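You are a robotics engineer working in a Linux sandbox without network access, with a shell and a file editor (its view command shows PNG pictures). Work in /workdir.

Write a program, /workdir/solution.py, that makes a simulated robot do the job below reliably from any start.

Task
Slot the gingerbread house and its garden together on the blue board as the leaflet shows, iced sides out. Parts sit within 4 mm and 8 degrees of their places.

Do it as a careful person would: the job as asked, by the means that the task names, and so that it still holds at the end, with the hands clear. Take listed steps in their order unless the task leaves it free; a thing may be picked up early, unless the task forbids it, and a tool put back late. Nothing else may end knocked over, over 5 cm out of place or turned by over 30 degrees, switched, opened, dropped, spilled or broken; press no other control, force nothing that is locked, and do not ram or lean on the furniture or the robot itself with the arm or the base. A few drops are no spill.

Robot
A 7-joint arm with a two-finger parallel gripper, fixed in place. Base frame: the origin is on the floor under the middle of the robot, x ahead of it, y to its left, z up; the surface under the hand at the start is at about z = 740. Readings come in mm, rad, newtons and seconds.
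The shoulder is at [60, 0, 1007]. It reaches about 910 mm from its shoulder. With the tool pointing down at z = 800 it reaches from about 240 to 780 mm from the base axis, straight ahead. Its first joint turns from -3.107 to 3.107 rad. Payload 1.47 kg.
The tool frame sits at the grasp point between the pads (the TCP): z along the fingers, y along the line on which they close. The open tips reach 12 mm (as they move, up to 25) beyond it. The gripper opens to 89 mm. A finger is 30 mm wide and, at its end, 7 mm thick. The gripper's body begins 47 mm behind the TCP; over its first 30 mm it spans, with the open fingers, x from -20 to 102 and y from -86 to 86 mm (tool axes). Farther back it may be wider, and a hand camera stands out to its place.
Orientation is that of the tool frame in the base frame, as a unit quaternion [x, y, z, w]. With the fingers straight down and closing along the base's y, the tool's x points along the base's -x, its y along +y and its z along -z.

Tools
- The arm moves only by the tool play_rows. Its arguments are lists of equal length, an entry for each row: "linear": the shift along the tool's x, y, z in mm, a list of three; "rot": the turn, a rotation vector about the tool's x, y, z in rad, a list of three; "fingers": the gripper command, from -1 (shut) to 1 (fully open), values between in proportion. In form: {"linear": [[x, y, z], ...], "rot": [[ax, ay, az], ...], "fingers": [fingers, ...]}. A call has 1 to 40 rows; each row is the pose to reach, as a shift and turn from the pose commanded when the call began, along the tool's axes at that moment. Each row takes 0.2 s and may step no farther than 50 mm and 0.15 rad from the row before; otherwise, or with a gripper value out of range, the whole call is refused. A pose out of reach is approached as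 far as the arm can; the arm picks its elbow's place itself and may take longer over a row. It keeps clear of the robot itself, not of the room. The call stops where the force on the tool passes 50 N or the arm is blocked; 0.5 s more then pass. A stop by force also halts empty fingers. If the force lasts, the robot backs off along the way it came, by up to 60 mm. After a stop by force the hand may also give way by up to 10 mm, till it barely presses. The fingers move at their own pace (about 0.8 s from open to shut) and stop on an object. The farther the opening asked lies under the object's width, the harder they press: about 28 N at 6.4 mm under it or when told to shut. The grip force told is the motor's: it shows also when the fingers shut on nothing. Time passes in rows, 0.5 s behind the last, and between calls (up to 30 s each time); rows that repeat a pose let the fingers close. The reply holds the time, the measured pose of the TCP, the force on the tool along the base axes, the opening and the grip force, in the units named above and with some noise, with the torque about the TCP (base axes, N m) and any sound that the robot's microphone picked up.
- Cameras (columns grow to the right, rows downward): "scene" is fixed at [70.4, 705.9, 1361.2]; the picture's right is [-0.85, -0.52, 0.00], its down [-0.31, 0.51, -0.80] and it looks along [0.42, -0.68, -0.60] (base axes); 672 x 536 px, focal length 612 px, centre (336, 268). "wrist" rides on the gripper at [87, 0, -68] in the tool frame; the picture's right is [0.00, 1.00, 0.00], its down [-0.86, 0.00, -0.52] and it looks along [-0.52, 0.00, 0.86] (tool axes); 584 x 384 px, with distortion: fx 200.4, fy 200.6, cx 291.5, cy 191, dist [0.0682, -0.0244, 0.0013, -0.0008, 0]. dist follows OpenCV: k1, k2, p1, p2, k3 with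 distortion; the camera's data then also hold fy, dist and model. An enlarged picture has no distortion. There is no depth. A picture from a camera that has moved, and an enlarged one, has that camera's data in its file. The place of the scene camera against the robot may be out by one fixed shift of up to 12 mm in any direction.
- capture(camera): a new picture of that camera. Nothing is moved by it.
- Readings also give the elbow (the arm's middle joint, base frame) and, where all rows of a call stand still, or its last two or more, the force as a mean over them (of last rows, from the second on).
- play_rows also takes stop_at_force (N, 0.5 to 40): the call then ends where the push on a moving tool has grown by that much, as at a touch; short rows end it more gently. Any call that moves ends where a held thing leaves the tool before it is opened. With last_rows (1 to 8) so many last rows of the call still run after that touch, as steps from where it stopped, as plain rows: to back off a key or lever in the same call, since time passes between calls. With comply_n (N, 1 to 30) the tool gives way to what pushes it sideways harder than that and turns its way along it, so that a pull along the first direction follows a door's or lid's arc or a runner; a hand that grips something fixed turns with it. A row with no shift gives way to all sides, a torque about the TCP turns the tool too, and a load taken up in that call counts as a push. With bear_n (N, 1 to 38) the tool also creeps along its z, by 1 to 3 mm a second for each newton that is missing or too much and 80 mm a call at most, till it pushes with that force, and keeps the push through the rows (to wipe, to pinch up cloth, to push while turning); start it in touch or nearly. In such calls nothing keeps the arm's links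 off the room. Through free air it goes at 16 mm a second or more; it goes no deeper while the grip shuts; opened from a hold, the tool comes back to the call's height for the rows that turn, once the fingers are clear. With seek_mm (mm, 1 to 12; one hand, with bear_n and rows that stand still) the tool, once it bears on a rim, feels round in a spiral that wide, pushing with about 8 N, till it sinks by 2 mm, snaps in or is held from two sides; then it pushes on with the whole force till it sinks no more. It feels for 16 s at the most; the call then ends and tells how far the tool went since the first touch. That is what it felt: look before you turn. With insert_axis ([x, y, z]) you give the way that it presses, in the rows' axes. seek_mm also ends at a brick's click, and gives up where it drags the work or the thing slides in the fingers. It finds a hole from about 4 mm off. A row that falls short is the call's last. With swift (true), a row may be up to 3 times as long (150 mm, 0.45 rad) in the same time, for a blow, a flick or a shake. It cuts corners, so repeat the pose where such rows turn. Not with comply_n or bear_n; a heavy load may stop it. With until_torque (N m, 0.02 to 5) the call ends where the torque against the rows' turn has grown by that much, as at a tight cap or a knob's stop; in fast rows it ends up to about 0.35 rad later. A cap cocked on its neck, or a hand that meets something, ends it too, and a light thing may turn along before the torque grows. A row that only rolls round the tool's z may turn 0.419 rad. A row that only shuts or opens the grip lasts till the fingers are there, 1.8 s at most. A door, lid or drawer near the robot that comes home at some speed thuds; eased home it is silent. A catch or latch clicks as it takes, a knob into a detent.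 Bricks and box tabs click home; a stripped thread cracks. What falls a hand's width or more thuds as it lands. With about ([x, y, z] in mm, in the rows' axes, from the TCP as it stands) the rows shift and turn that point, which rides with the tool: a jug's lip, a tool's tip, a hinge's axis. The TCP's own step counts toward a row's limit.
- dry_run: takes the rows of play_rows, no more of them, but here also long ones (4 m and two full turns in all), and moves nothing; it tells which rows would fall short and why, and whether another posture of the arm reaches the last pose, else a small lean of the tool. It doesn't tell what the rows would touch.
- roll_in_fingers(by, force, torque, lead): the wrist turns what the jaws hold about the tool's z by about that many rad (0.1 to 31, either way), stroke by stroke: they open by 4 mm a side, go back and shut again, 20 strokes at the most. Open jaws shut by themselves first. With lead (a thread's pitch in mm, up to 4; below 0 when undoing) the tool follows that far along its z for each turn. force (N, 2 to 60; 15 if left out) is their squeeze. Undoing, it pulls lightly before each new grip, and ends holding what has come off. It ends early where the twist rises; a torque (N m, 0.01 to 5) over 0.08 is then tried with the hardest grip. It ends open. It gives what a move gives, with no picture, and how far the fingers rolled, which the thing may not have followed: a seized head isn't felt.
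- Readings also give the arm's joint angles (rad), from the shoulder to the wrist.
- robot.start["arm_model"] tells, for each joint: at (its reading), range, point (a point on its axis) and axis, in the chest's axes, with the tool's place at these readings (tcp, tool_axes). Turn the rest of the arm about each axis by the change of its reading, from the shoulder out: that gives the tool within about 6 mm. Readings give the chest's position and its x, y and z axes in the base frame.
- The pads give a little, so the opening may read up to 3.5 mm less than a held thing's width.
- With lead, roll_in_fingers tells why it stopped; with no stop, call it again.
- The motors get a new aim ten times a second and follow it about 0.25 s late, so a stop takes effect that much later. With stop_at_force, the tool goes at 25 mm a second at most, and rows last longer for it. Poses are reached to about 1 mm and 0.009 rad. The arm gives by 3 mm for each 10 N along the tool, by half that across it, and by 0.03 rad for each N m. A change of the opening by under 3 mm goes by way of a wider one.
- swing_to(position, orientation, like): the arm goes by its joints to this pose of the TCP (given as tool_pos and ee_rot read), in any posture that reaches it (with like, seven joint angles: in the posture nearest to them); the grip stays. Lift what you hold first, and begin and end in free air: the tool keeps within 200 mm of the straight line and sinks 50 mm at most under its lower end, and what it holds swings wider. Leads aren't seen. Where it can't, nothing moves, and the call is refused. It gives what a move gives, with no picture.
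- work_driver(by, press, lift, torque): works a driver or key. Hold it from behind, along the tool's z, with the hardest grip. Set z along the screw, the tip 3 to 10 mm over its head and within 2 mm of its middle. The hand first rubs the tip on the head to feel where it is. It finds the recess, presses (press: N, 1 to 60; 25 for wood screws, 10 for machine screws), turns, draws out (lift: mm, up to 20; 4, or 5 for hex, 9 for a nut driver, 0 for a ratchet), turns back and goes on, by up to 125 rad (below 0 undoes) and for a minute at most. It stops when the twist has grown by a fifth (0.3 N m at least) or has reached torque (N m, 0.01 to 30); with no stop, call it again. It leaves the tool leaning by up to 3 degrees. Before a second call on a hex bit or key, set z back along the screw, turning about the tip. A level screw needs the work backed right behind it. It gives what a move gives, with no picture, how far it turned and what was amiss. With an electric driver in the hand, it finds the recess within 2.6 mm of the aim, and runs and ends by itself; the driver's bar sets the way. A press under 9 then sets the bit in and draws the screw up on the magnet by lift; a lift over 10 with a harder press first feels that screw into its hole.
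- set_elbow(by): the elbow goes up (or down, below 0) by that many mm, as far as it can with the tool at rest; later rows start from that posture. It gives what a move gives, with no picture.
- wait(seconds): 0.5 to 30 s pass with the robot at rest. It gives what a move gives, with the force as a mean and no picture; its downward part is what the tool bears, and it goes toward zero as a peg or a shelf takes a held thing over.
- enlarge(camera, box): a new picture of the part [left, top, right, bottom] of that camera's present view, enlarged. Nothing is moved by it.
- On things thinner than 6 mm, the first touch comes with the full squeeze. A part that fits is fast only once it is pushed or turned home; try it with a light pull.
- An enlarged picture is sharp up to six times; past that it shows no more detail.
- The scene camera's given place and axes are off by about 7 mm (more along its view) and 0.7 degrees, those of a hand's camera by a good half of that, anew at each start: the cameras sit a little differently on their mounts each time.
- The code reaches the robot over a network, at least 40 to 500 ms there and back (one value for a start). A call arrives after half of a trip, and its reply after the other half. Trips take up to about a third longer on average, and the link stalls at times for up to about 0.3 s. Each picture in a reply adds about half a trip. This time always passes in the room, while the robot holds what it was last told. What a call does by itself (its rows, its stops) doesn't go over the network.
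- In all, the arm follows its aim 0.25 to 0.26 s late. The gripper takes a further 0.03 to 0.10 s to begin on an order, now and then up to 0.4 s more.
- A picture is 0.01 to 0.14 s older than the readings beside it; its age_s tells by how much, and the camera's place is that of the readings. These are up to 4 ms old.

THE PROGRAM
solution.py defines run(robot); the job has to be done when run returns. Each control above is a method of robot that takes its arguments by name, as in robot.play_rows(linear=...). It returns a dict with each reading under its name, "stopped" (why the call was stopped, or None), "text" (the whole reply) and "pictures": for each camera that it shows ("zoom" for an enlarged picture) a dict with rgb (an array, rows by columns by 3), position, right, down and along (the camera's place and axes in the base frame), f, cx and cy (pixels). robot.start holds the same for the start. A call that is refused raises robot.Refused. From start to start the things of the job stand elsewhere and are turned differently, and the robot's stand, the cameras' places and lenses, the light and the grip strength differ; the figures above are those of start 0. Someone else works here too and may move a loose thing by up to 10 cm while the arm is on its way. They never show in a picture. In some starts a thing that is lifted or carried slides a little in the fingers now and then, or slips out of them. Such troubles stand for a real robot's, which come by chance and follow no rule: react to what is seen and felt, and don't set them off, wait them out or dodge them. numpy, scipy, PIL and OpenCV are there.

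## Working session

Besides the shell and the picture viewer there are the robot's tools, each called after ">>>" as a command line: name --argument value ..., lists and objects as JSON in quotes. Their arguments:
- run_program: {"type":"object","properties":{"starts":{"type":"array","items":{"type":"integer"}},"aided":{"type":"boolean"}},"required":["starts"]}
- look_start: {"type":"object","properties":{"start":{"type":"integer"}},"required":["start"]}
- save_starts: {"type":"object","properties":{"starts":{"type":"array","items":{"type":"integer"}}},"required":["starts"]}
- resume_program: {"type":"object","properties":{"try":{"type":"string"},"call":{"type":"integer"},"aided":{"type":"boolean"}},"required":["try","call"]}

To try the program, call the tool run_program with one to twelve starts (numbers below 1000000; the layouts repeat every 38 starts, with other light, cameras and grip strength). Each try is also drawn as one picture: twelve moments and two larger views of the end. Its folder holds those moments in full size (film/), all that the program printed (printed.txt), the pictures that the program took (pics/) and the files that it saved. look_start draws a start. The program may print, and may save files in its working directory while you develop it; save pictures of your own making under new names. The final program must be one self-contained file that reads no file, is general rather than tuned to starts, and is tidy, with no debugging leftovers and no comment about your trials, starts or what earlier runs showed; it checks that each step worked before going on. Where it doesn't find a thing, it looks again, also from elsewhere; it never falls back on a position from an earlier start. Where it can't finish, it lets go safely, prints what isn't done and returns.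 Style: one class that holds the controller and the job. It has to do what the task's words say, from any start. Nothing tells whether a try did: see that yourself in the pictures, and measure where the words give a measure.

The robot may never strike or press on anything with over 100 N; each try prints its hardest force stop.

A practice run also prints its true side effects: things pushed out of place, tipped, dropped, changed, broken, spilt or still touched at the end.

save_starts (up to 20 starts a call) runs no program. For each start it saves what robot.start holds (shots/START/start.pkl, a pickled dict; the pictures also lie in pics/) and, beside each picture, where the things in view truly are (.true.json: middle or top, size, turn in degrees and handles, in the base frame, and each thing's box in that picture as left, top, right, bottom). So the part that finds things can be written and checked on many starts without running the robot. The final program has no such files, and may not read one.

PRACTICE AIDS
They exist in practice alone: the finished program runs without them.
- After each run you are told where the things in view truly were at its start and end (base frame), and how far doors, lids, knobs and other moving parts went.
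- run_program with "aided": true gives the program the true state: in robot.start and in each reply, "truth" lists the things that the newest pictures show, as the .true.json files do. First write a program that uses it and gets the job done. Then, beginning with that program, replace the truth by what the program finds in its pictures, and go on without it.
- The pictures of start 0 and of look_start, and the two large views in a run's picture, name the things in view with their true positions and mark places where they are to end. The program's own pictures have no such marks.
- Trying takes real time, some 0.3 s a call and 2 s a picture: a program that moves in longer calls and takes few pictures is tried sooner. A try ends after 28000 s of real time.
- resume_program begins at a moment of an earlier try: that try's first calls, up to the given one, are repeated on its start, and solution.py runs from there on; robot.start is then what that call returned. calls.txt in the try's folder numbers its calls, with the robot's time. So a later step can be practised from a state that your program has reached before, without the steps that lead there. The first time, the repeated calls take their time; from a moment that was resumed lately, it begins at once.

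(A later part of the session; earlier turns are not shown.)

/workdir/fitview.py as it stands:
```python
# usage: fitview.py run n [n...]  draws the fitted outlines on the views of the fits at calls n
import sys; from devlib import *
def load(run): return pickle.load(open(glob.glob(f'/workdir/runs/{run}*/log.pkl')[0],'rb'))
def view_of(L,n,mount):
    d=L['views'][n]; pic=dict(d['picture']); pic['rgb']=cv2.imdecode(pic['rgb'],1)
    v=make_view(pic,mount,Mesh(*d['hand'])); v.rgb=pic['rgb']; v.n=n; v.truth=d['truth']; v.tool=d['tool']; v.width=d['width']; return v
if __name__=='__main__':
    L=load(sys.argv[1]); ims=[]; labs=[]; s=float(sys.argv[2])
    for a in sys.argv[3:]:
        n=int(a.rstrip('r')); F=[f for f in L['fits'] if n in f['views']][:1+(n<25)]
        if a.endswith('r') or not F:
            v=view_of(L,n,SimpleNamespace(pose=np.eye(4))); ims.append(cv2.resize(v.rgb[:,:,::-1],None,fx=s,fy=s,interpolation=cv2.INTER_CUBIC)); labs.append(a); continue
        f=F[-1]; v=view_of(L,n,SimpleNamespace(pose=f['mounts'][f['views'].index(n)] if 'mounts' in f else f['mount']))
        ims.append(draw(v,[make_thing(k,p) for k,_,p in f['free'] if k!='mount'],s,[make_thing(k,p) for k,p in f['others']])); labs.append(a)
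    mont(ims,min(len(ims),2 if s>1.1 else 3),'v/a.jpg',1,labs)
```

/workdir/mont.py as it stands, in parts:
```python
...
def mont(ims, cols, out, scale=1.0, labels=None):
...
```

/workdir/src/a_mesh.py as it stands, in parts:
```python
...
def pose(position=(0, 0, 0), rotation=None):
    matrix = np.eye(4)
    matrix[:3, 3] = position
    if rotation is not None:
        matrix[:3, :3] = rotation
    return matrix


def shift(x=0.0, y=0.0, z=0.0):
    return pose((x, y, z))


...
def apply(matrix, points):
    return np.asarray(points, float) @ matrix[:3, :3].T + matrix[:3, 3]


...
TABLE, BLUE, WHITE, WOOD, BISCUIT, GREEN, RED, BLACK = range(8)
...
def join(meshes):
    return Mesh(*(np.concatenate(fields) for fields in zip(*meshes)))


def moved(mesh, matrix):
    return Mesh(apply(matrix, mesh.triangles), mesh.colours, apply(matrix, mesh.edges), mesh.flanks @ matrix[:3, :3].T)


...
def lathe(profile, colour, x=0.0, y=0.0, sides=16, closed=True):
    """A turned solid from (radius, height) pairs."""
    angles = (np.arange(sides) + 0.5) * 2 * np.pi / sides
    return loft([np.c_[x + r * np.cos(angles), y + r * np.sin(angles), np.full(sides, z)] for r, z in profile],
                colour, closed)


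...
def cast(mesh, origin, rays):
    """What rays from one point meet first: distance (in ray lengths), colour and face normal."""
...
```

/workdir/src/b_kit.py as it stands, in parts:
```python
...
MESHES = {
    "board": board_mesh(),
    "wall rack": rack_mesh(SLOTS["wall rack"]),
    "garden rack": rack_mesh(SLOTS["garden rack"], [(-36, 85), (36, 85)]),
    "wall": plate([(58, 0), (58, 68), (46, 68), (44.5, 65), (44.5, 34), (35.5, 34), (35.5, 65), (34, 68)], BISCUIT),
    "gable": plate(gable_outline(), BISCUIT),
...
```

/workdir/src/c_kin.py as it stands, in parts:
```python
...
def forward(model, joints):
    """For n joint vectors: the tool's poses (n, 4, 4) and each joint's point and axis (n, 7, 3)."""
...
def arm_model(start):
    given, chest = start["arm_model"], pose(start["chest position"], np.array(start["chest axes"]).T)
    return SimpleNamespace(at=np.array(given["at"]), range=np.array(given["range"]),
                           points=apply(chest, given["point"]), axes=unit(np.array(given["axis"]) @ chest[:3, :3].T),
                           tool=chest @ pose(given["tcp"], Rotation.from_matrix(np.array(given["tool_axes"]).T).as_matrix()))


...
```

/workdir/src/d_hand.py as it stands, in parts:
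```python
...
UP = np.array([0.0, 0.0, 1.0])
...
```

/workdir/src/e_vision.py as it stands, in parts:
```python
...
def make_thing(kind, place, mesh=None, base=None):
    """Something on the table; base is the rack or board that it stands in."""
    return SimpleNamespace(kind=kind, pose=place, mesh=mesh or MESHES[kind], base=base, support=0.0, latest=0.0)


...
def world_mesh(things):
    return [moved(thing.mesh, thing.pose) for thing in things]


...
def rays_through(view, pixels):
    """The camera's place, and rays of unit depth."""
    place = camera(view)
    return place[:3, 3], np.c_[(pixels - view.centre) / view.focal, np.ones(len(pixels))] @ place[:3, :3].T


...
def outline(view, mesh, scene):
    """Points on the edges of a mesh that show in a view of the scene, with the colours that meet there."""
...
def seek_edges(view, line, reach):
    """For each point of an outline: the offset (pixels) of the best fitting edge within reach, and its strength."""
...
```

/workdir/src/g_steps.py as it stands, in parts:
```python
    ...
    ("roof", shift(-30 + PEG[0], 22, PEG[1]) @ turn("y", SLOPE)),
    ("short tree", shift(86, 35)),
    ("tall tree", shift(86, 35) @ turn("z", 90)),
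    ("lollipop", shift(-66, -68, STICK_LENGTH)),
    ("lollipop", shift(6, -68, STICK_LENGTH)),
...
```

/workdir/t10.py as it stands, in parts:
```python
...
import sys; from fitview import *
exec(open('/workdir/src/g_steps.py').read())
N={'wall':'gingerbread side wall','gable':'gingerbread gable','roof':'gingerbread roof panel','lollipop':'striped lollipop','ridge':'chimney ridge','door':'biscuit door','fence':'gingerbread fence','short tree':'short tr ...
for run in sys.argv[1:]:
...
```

View /workdir/v/a.jpg

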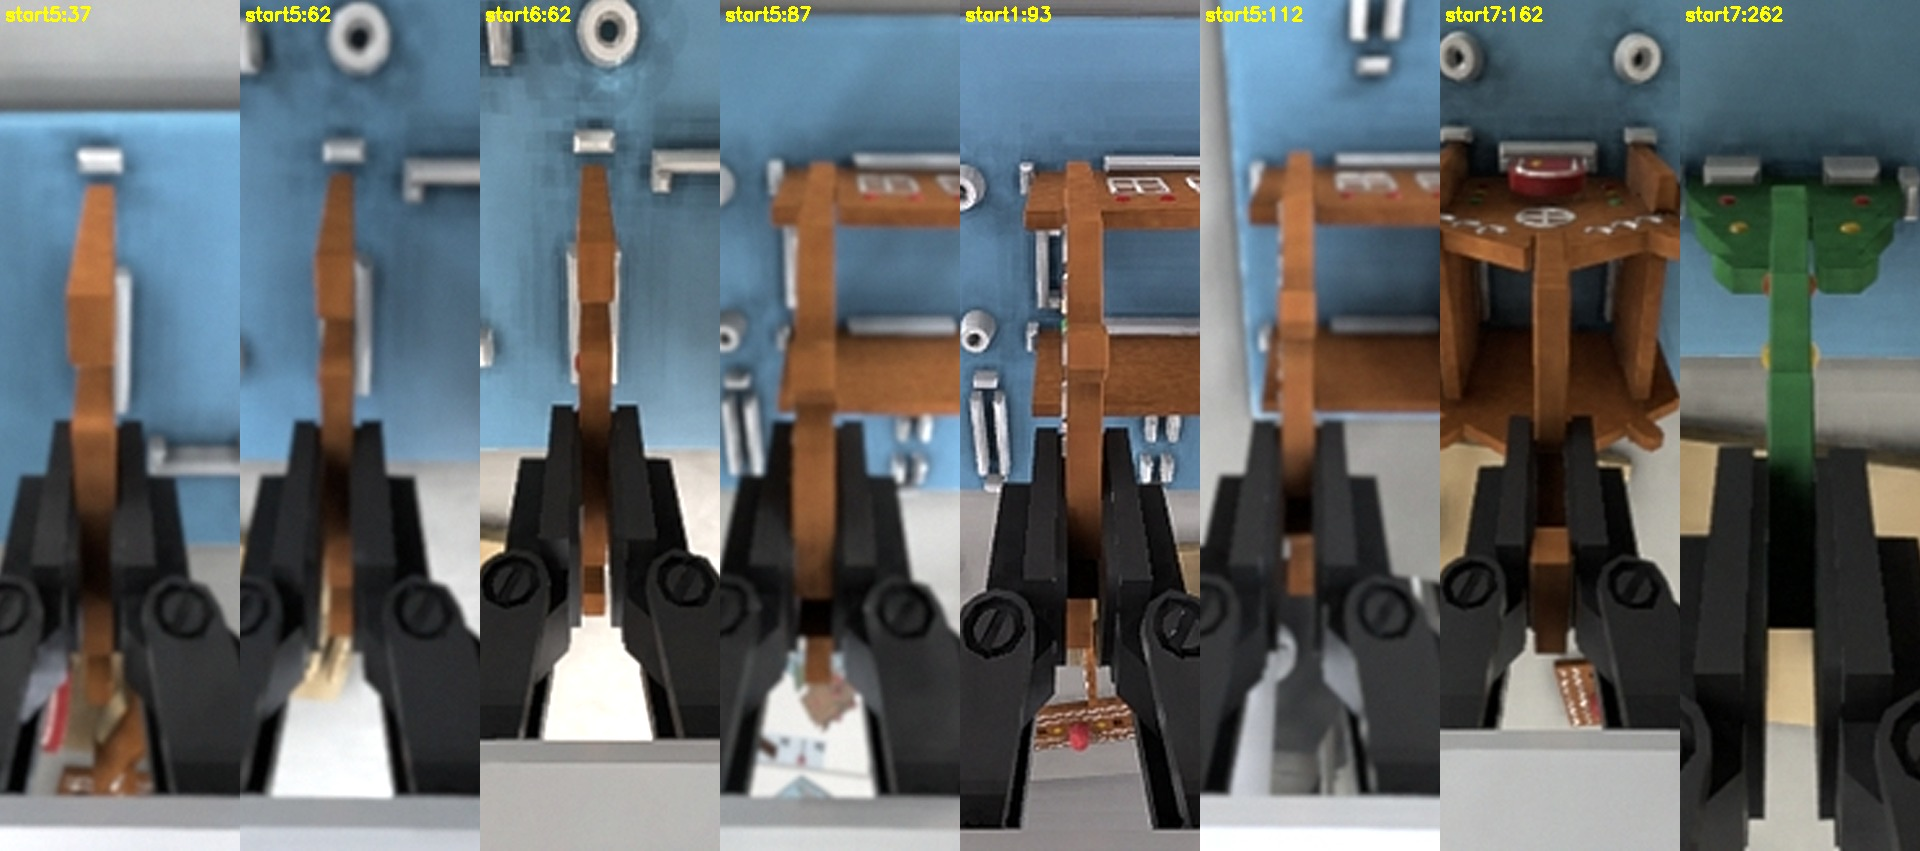

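```bash
cd /workdir; cat > t12.py <<'E'
import sys; from fitview import *
exec(open('/workdir/src/g_steps.py').read())
import matplotlib; matplotlib.use('Agg'); import matplotlib.pyplot as plt
N={'wall':'gingerbread side wall','gable':'gingerbread gable','roof':'gingerbread roof panel','lollipop':'striped lollipop','ridge':'chimney ridge','door':'biscuit door','fence':'gingerbread fence','short tree':'short tree half','tall tree':'tall tree half'}
def agreement(view, mesh, scene):
    line=outline(view,mesh,scene)
    if len(line.points)<4: return 0
    off,st=seek_edges(view,line,3)
    return (np.clip(st/0.015,0,1)*np.exp(-off**2/1.0)-0.3).sum()
rows=[]
for run in sys.argv[1:]:
    L=load(run); last=None
    for f in L['fits']:
        if len(f['free'])>2 and f['free'][0][0]=='board' and L['views'][f['views'][-1]]['width']<40:
            k,b,p=f['free'][1]; m=MESHES[k]; mid=(m.edges.min(axis=(0,1))+m.edges.max(axis=(0,1)))/2
            if last and f['n']-last<8 and len(rows)%3: last=f['n']; continue
            last=f['n']
            v=view_of(L,f['views'][-1],SimpleNamespace(pose=f['mount']))
            R=v.tool[:3,:3]
            # prior pose, but with the fitted sideways offset
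            b=shift(*R[:,1]*((p-b)[:3,3]@R[:,1]))@b
            c0=apply(b,mid)
            t=min([t for t in v.truth if t['name']==N[k]],key=lambda t:np.linalg.norm(np.array(t['centre'])-c0))
            true=c0[2]-t['centre'][2]
            others=world_mesh([make_thing(kk,pp) for kk,_,pp in f['free'][:1]+f['free'][2:] if kk!='mount']+[make_thing(kk,pp) for kk,pp in f['others']])
            S=np.arange(-6,34,0.75); sc=[]; t0=time.time()
            for s in S:
                mesh=moved(m,shift(z=-s)@b); sc.append(agreement(v,mesh,join(others+[mesh,v.hand])))
            rows.append((f'{run[4:]}:{f["n"]} {k}',S,np.array(sc),true)); print(rows[-1][0],'true %.1f est %.1f'%(true,S[np.argmax(sc)]),'%.1fs'%(time.time()-t0))
n=len(rows); fig,ax=plt.subplots((n+7)//8,8,figsize=(19,2*((n+7)//8)))
for a,(l,S,sc,t) in zip(ax.ravel(),rows): a.plot(S,sc); a.axvline(t,c='r'); a.set_title(l,fontsize=9)
plt.tight_layout(); plt.savefig('v/a.jpg')
E
python -c "import matplotlib" ; python t12.py 023_start1 023_start5 023_start6 023_start7 020_start2 2>&1 | tail -50
```

```text
Traceback (most recent call last):
  File "/workdir/t12.py", line 3, in <module>
    import matplotlib; matplotlib.use('Agg'); import matplotlib.pyplot as plt
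    ^^^^^^^^^^^^^^^^^
ModuleNotFoundError: No module named 'matplotlib'Traceback (most recent call last):
  File "<string>", line 1, in <module>
    import matplotlib
ModuleNotFoundError: No module named 'matplotlib'
```

```bash
cd /workdir; cat > plot.py <<'E'
import cv2, numpy as np
def curves(rows, path, cols=8, w=236, h=130):
    n=len(rows); im=np.full((((n+cols-1)//cols)*h, cols*w,3),255,np.uint8)
    for i,(l,S,sc,t) in enumerate(rows):
        x0,y0=(i%cols)*w,(i//cols)*h; sc=np.atleast_2d(sc)
        X=lambda s:(x0+5+(np.asarray(s)-S[0])/(S[-1]-S[0])*(w-10))
        for c,col in zip(sc,[(200,0,0),(0,150,0),(0,0,0)]):
            Y=y0+h-5-(c-c.min())/(np.ptp(c)+1e-9)*(h-25)
            cv2.polylines(im,[np.c_[X(S),Y].astype(np.int32)],False,col,1,cv2.LINE_AA)
        cv2.line(im,(int(X(t)),y0+15),(int(X(t)),y0+h),(0,0,255),1)
        cv2.putText(im,l+' %.0f'%np.ptp(sc[0]),(x0+3,y0+12),0,0.42,(0,0,0),1,cv2.LINE_AA); cv2.rectangle(im,(x0,y0),(x0+w,y0+h),(180,180,180))
    cv2.imwrite(path,im)
E
sed -i '/import matplotlib/c from plot import curves' t12.py; sed -i '/^n=len(rows)/,$d' t12.py; echo "curves(rows,'v/a.png')" >> t12.py; python t12.py 023_start1 023_start5 023_start6 023_start7 020_start2 2>&1 | tail -50
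```

```text
start1:38 wall true 0.3 est -1.5 0.3s
start1:63 wall true -0.0 est -1.5 0.3s
start1:88 gable true 4.8 est 2.2 0.3s
start1:94 gable true 9.7 est 10.5 0.4s
start5:38 wall true 0.1 est -0.8 0.3s
start5:63 wall true 8.2 est 5.2 0.3s
start5:88 gable true -0.3 est 0.0 0.3s
start5:113 gable true 23.2 est 22.5 0.3s
start6:38 wall true 5.8 est 4.5 0.3s
start6:63 wall true 8.5 est 6.8 0.2s
start7:38 wall true -0.2 est 1.5 0.3s
start7:63 wall true 1.0 est -0.8 0.3s
start7:88 gable true -0.4 est -0.8 0.3s
start7:113 gable true -1.6 est -1.5 0.3s
start7:138 door true -0.9 est -0.8 0.2s
start7:163 ridge true -1.7 est -3.0 0.2s
start7:188 roof true -0.4 est -0.8 0.5s
start7:213 roof true 1.1 est 0.8 0.4s
start7:238 short tree true 0.3 est 0.0 0.2s
start7:263 tall tree true -1.1 est 1.5 0.2s
start7:292 lollipop true -0.2 est 0.0 0.3s
start7:321 lollipop true 1.6 est 1.5 0.2s
start7:346 fence true -0.3 est 0.8 0.1s
start2:38 wall true 0.2 est 0.0 0.2s
start2:63 wall true -0.4 est -1.5 0.2s
start2:88 gable true 0.3 est 0.8 0.2s
start2:113 gable true -0.4 est -1.5 0.2s
start2:138 door true -0.3 est -0.8 0.2s
start2:163 ridge true -0.4 est 0.8 0.2s
start2:188 roof true -0.9 est -1.5 0.4s
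start2:213 roof true 4.3 est 3.0 0.4s
start2:238 short tree true -1.0 est 15.8 0.2s
start2:263 tall tree true -1.3 est -0.8 0.2s
start2:291 lollipop true 0.1 est 0.8 0.3s
start2:320 lollipop true -0.7 est 0.0 0.3s
start2:351 fence true -0.3 est 0.0 0.2s
```

View /workdir/v/a.png

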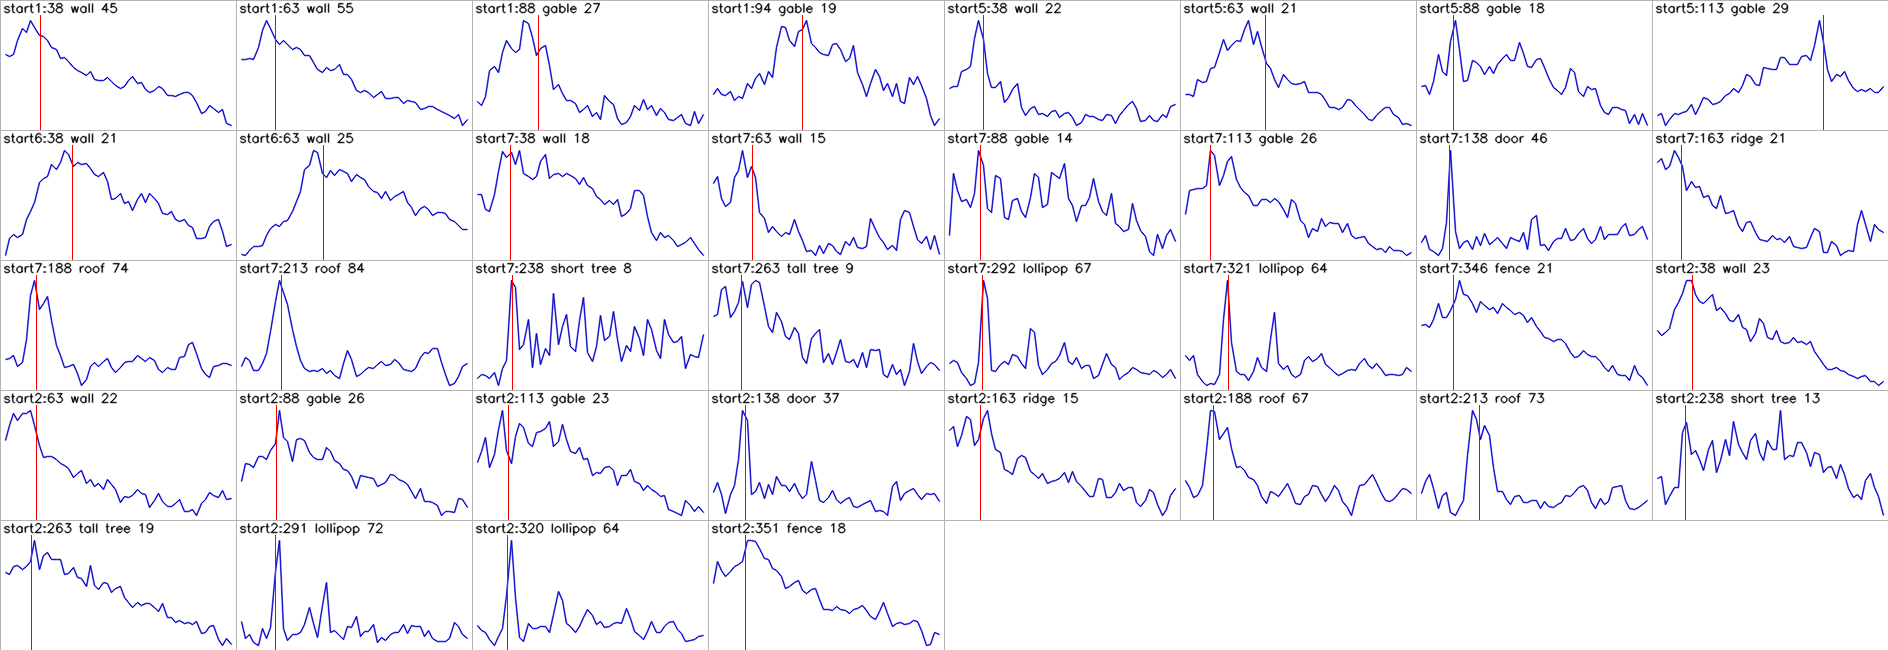

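```bash
cd /workdir; cat > t13.py <<'E'
import sys; from fitview import *
for run in sys.argv[1:]:
    L=load(run); print(run)
    for i,c in enumerate(L['calls']):
        r=c['reply']
        if r.get('stopped') and 'left' in r['stopped']:
            for d in L['calls'][i-2:i+1]:
                print(d['n'],d['name'],{k:(np.round(v,1).tolist() if k=='linear' else '') for k,v in d['kw'].items()}); print('   ',d['reply']['text'].replace('\n',' | ')[:700])
E
python t13.py 023_start3 020_start3 020_start1; tail -12 runs/023_start4/trace.txt | cut -c1-250
```

```text
023_start3
106 play_rows {'linear': [[0.5, -0.6, -0.0], [0.5, -0.5, 4.9], [0.5, -0.5, 9.8], [0.5, -0.5, 14.7], [0.5, -0.5, 19.6], [0.5, -0.5, 24.5], [0.5, -0.5, 29.4], [0.5, -0.5, 34.3], [0.5, -0.5, 39.2], [0.5, -0.4, 44.1], [0.5, -0.4, 49.1], [0.5, -0.4, 54.0], [0.5, -0.4, 56.0], [0.5, -0.4, 58.0], [0.5, -0.4, 60.0]], 'rot': '', 'fingers': '', 'stop_at_force': ''}
    time: 206.7 | tool_pos: [625.9, 191.5, 834.4] | ee_rot: [0.69, 0.724, 0.003, 0.003] | ft_force: [0.2, 0.4, -0.1] | torque: [-0.03, -0.01, -0.02] | grip_width: 21.2 | gripper_force: 0.0 | joint angles: [0.291, 0.562, 0.044, 1.662, -0.033, 0.911, -1.272] | elbow: [253.0, 59.4, 1228.2] | joints allow a turn about the tool's z of: [4.887, -2.269] | chest position: [0.1, 0.0, 1007.0] | chest axes: [[1.0, 0.0, 0.0], [0.0, 1.0, 0.0], [0.0, 0.0, 1.0]]
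107 play_rows {'linear': [[0.0, 0.0, 0.0], [0.0, 0.0, 0.0]], 'rot': '', 'fingers': ''}
    time: 208.4 | tool_pos: [625.8, 191.5, 834.5] | ee_rot: [0.69, 0.724, 0.003, 0.002] | ft_force: [-0.6, -0.5, 0.5] | mean force: [-0.16, 0.16, 0.02] | torque: [0.0, 0.04, 0.01] | grip_width: 7.2 | gripper_force: 28.5 | joint angles: [0.291, 0.562, 0.044, 1.662, -0.031, 0.913, -1.272] | elbow: [253.0, 59.4, 1228.2] | joints allow a turn about the tool's z of: [4.887, -2.269] | chest position: [0.1, 0.0, 1007.0] | chest axes: [[1.0, 0.0, 0.0], [0.0, 1.0, 0.0], [0.0, 0.0, 1.0]]
108 play_rows {'linear': [[0.0, -0.0, -12.0], [0.0, -0.0, -24.0], [0.1, -0.0, -36.0], [0.1, -0.0, -48.0], [0.1, -0.0, -60.0], [0.1, 0.1, -82.3], [0.1, 0.3, -104.6], [0.1, 0.4, -126.9], [0.1, 0.6, -149.2], [0.1, 0.7, -171.4]], 'rot': '', 'fingers': ''}
    time: 210.9 | tool_pos: [626.2, 192.0, 954.5] | ee_rot: [0.69, 0.724, 0.006, 0.005] | ft_force: [0.0, -0.3, 2.0] | torque: [-0.03, 0.01, -0.01] | grip_width: 0.0 | gripper_force: 21.2 | joint angles: [0.279, 0.433, 0.061, 1.506, -0.03, 1.187, -1.274] | elbow: [224.2, 49.5, 1251.3] | joints allow a turn about the tool's z of: [4.538, -1.92] | chest position: [-0.1, -0.1, 1007.0] | chest axes: [[1.0, 0.0, 0.0002], [0.0, 1.0, 0.0001], [-0.0002, -0.0001, 1.0]] | stopped in row 9: the held thing left the tool; the commanded pose is now the measured one
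020_start3
181 play_rows {'linear': [[-0.0, -0.1, 0.3], [-2.8, -0.1, 4.4], [-5.6, -0.1, 8.4], [-8.5, -0.1, 12.4], [-11.3, -0.1, 16.4], [-14.1, -0.1, 20.4], [-16.9, -0.1, 24.5], [-19.7, -0.1, 28.5], [-22.5, -0.1, 32.5], [-25.3, -0.1, 36.5], [-28.2, -0.1, 40.6], [-31.0, -0.1, 44.6], [-32.1, -0.1, 46.2], [-33.3, -0.1, 47.9], [-34.4, -0.1, 49.5]], 'rot': '', 'fingers': '', 'stop_at_force': ''}
    time: 340.8 | tool_pos: [796.9, 302.1, 780.2] | ee_rot: [0.839, 0.454, 0.264, -0.145] | ft_force: [-0.3, -0.5, -0.3] | torque: [0.02, -0.02, -0.02] | grip_width: 33.3 | gripper_force: 0.1 | joint angles: [0.148, 1.168, 0.328, 1.009, 0.23, 0.545, -0.951] | elbow: [344.2, 58.4, 1076.9] | joints allow a turn about the tool's z of: [4.363, -2.443] | chest position: [0.1, 0.0, 1007.0] | chest axes: [[1.0, 0.0, 0.0], [0.0, 1.0, 0.0], [0.0, 0.0, 1.0]]
182 play_rows {'linear': [[0.0, 0.0, 0.0], [0.0, 0.0, 0.0]], 'rot': '', 'fingers': ''}
    time: 342.2 | tool_pos: [796.8, 302.2, 780.2] | ee_rot: [0.839, 0.454, 0.264, -0.145] | ft_force: [-0.9, 0.1, 0.7] | mean force: [0.13, 0.02, 0.36] | torque: [-0.03, -0.04, 0.0] | grip_width: 19.9 | gripper_force: 5.8 | joint angles: [0.148, 1.168, 0.326, 1.009, 0.23, 0.546, -0.951] | elbow: [344.2, 58.4, 1076.9] | joints allow a turn about the tool's z of: [4.363, -2.443] | chest position: [0.1, 0.0, 1007.0] | chest axes: [[1.0, 0.0, 0.0], [0.0, 1.0, 0.0], [0.0, 0.0, 1.0]]
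183 play_rows {'linear': [[6.9, -0.0, -9.8], [13.8, -0.0, -19.7], [20.6, -0.0, -29.5], [27.5, -0.0, -39.3], [34.4, -0.1, -49.2], [48.3, -0.1, -68.9], [62.1, -0.1, -88.7], [76.0, -0.2, -108.5], [89.8, -0.2, -128.3], [103.7, -0.2, -148.1]], 'rot': '', 'fingers': ''}
    time: 345.1 | tool_pos: [798.3, 303.1, 954.9] | ee_rot: [0.839, 0.454, 0.264, -0.145] | ft_force: [0.4, -0.4, 0.1] | torque: [-0.01, 0.0, 0.0] | grip_width: 17.2 | gripper_force: 0.2 | joint angles: [0.162, 0.953, 0.3, 0.888, 0.192, 0.853, -0.805] | elbow: [321.9, 59.5, 1136.6] | joints allow a turn about the tool's z of: [4.014, -2.443] | chest position: [0.1, 0.0, 1007.0] | chest axes: [[1.0, 0.0, 0.0], [0.0, 1.0, 0.0], [0.0, 0.0, 1.0]] | stopped in row 10: the held thing left the tool; the commanded pose is now the measured one
020_start1
182 play_rows {'linear': [[0.0, 0.0, 0.0], [0.0, 0.0, 0.0]], 'rot': '', 'fingers': ''}
    time: 322.9 | tool_pos: [460.2, 458.1, 778.8] | ee_rot: [0.935, 0.338, 0.102, -0.033] | ft_force: [0.6, -0.3, 0.3] | mean force: [-0.04, 0.12, 0.21] | torque: [0.0, -0.02, 0.02] | grip_width: 20.4 | gripper_force: 4.6 | joint angles: [0.894, 0.59, -0.035, 1.871, -0.052, 0.471, 0.216] | elbow: [191.0, 158.5, 1219.9] | joints allow a turn about the tool's z of: [3.491, -3.84] | chest position: [-0.1, -0.2, 1007.1] | chest axes: [[1.0, 0.0, 0.0], [0.0, 1.0, 0.0], [0.0, 0.0, 1.0]]
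183 play_rows {'linear': [[2.1, -0.0, -9.8], [4.2, -0.0, -19.6], [6.3, -0.0, -29.3], [8.4, -0.0, -39.1], [10.5, -0.0, -48.9], [12.6, -0.0, -58.7], [17.8, 0.0, -82.2], [23.0, 0.1, -105.8], [28.2, 0.2, -129.4], [33.4, 0.3, -153.0], [38.6, 0.4, -176.6]], 'rot': '', 'fingers': ''}
    time: 325.8 | tool_pos: [458.5, 456.1, 961.0] | ee_rot: [0.935, 0.338, 0.102, -0.033] | ft_force: [-0.1, 0.2, -1.7] | torque: [0.04, -0.01, 0.01] | grip_width: 20.4 | gripper_force: 4.6 | joint angles: [0.878, 0.309, -0.012, 1.726, -0.049, 0.897, 0.199] | elbow: [148.0, 106.1, 1271.5] | joints allow a turn about the tool's z of: [2.967, -3.316] | chest position: [-0.1, -0.2, 1007.1] | chest axes: [[1.0, 0.0, 0.0], [0.0, 1.0, 0.0], [0.0, 0.0, 1.0]]
184 swing_to {'position': '', 'like': '', 'orientation': ''}
    time: 327.8 | tool_pos: [562.4, 193.3, 963.5] | ee_rot: [0.798, 0.588, -0.103, 0.08] | ft_force: [1.9, -3.3, 0.2] | torque: [0.28, 0.17, -0.1] | grip_width: 17.8 | gripper_force: 0.1 | joint angles: [0.503, 0.375, -0.061, 1.548, -0.176, 1.396, -0.78] | elbow: [195.4, 71.2, 1261.1] | chest position: [0.1, -0.6, 1007.1] | chest axes: [[1.0, -0.0004, -0.0002], [0.0004, 1.0, 0.0003], [0.0002, -0.0003, 1.0]] | heard: thud | stopped: the held thing left the tool; the commanded pose is now the measured one
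[125   226s]  plan_step door
[125   226s]    plan (np.float64(4.5), 'lean', np.float64(24.0), np.float64(24.0))
[125   226s]  pick door
[127   230s]       follow {} True err [ 0.32 -0.   -0.36] F [-0.1, -1.0, -0.3] T [-0.02, 0.01, 0.0] w 37.4 0.1
[130   232s]       pic aim->read [-0.08  0.4   0.39] aim->cam [0.54 0.55 0.61] [-0.09  0.12 -0.2 ] w 37.4 f 664
[130   232s]       fit door moved [-0.02  0.74  0.12] [ 0.31 -0.2  -0.7 ] sup 0.95/0.98 at [ 468.3  -227.24  750.28]
[131   236s]       follow {'stop_at_force': 5} True err [ 0.07  0.23 -0.31] F [-0.9, 0.2, 0.4] T [0.0, 0.01, -0.01] w 37.4 0.1
[132   237s]       follow {} True err [ 0.17  0.13 -0.11] F [0.9, -0.4, 0.2] T [-0.02, 0.0, 0.02] w 29.9 12.7
[133   240s]  slot_in 
[133   240s]   !! slot_in Trouble('the arm found no way: it found no way there; nothing moved')
[133   240s]  !! do_step Trouble('the arm found no way: it found no way there; nothing moved')
[133   240s] cpu 20.820316627
```

```bash
cd /workdir; tail -3 runs/023_start4/calls.txt | cut -c1-600; python - <<'E'
from fitview import *
L=load('023_start4')
c=L['calls'][-1]; print(c['reply']['text'])
import pickle
s=pickle.load(open('shots/4/start.pkl','rb')); m=arm_model(s); print(m.points, m.axes, m.range, m.tool, sep='\n')
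E
```

```text
131 236.2 s play_rows
132 237.4 s play_rows
133 240.2 s play_rows
time: 240.2
tool_pos: [444.7, -225.9, 956.8]
ee_rot: [0.022, 0.977, -0.002, 0.214]
ft_force: [0.5, 0.1, -0.8]
torque: [0.02, 0.02, -0.01]
grip_width: 29.9
gripper_force: 13.1
joint angles: [-0.466, -0.288, -0.131, 2.499, 0.347, 0.586, 2.33]
elbow: [28.4, 8.6, 1303.6]
joints allow a turn about the tool's z of: [0.873, -6.283]
chest position: [0.2, -0.1, 1007.0]
chest axes: [[1.0, 0.0, 0.0], [0.0, 1.0, 0.0], [0.0, 0.0, 1.0]]
[[  60.2    -0.11 1007.  ]
 [  60.2    -0.11 1007.  ]
 [  13.59  -40.7  1293.4 ]
 [  51.4    -6.01 1304.5 ]
 [ 309.85  230.84 1325.3 ]
 [ 309.85  230.84 1325.3 ]
 [ 365.96  282.13 1228.4 ]]
[[ 0.    0.    1.  ]
 [-0.66  0.75  0.  ]
 [-0.16 -0.14  0.98]
 [-0.68  0.74 -0.01]
 [ 0.73  0.67 -0.16]
 [-0.67  0.74 -0.  ]
 [ 0.    0.   -1.  ]]
[[-3.05  3.05]
 [-2.02  2.06]
 [-3.05  3.05]
 [-0.05  3.16]
 [-3.05  3.05]
 [-1.66  3.11]
 [-3.05  3.05]]
[[  -1.      0.      0.    365.96]
 [   0.      1.      0.    282.13]
 [  -0.      0.     -1.   1078.6 ]
 [   0.      0.      0.      1.  ]]
```

```bash
cd /workdir; cat >> src/d_hand.py <<'E'


def arm_mesh(model, joints):
    """The arm's links as thick rods."""
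    points = forward(model, joints)[1][0, [1, 3, 5, 6]]
    return join([moved(lathe([(30, -75), (75, -35), (75, length + 35), (30, length + 75)], BLACK, sides=8),
                       pose(a, Rotation.align_vectors([b - a], [UP])[0].as_matrix()))
                 for a, b in zip(points, points[1:]) for length in [np.linalg.norm(b - a)]])
E
cat > t14.py <<'E'
import sys; from fitview import *
ims=[];labs=[]
for a in sys.argv[1:]:
    run,n=a.split(':'); n=int(n); L=load(run)
    s=pickle.load(open(f'shots/{run.split("start")[1]}/start.pkl','rb')); m=arm_model(s)
    f=[f for f in L['fits'] if n in f['views']][-1]
    v=view_of(L,n,SimpleNamespace(pose=f['mounts'][f['views'].index(n)]))
    j=[c['reply']['joint angles'] for c in L['calls'] if c['n']<n and 'joint angles' in c['reply']][-1]
    mesh=join([arm_mesh(m,np.array(j)),v.hand])
    px=np.mgrid[0:v.size[0]:3,0:v.size[1]:3].reshape(2,-1).T
    col=cast(mesh,*rays_through(v,px))[1]
    im=v.rgb[:,:,::-1].copy(); q=px[col==BLACK]; im[q[:,1],q[:,0]]=(0,0,255)
    ims.append(im); labs.append(a[4:])
mont(ims,3,'v/a.jpg',1,labs)
E
python t14.py 023_start1:22 023_start1:88 023_start1:47 023_start5:22 023_start6:22 023_start7:22
```

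```text
(no output)
```

View /workdir/v/a.jpg

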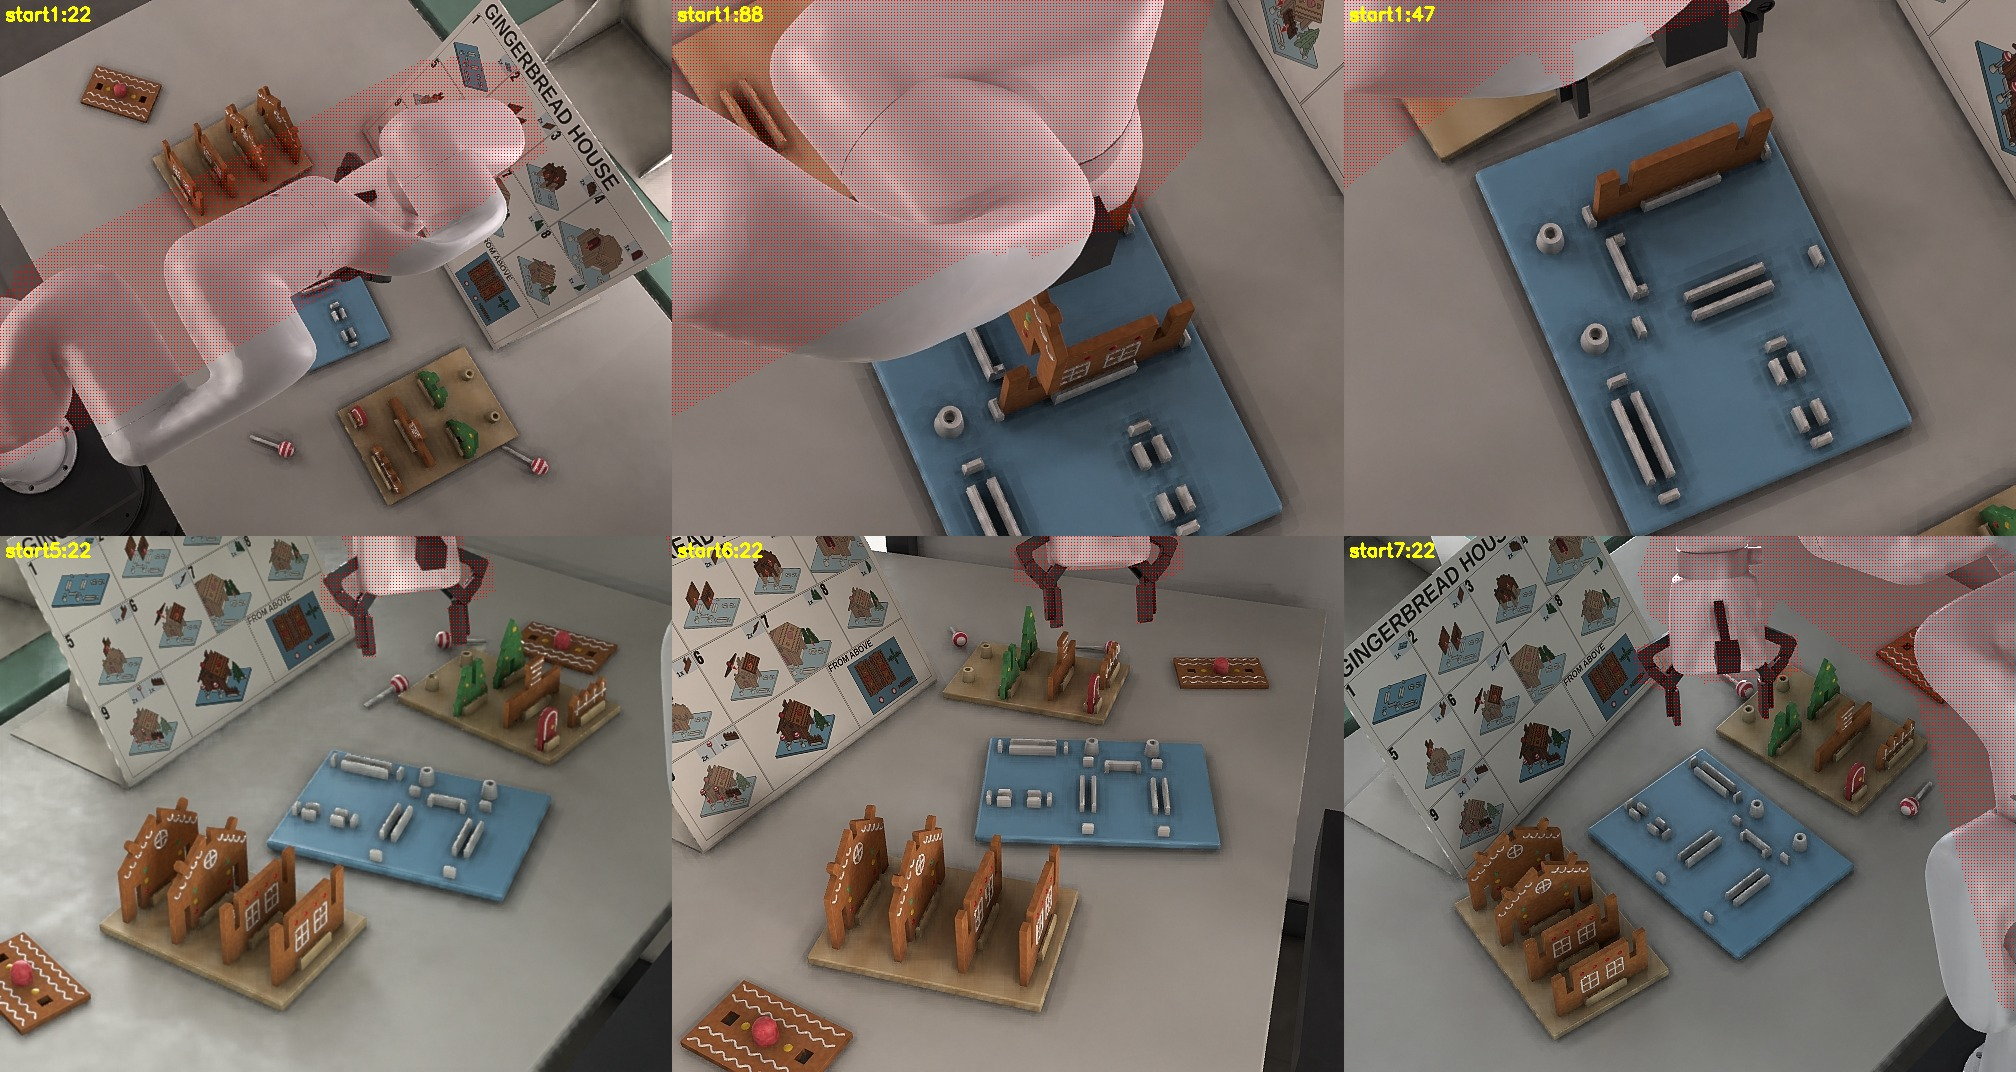

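```bash
cd /workdir; python - <<'E'
s=open('src/d_hand.py').read()
s=s[:s.index('def arm_mesh')]+'''def arm_mesh(model, joints):
    """The arm's links as thick rods. They run round the side of the shoulder, the elbow and the wrist."""
    _, (points,), (axes,) = forward(model, joints)
    bends = [points[k] - aside * axes[k] for k, aside in ((1, 0), (1, 95), (3, 95), (3, -10), (5, 60), (5, -10), (6, 0))]
    return join([moved(lathe([(30, -70), (70, -30), (70, length + 30), (30, length + 70)], BLACK, sides=8),
                       pose(a, Rotation.align_vectors([b - a], [UP])[0].as_matrix()))
                 for a, b in zip(bends, bends[1:]) for length in [np.linalg.norm(b - a)]])
'''
open('src/d_hand.py','w').write(s)
E
python t14.py 023_start1:22 023_start1:88 023_start1:47 023_start7:22 023_start1:72 023_start3:88
```

```text
(no output)
```

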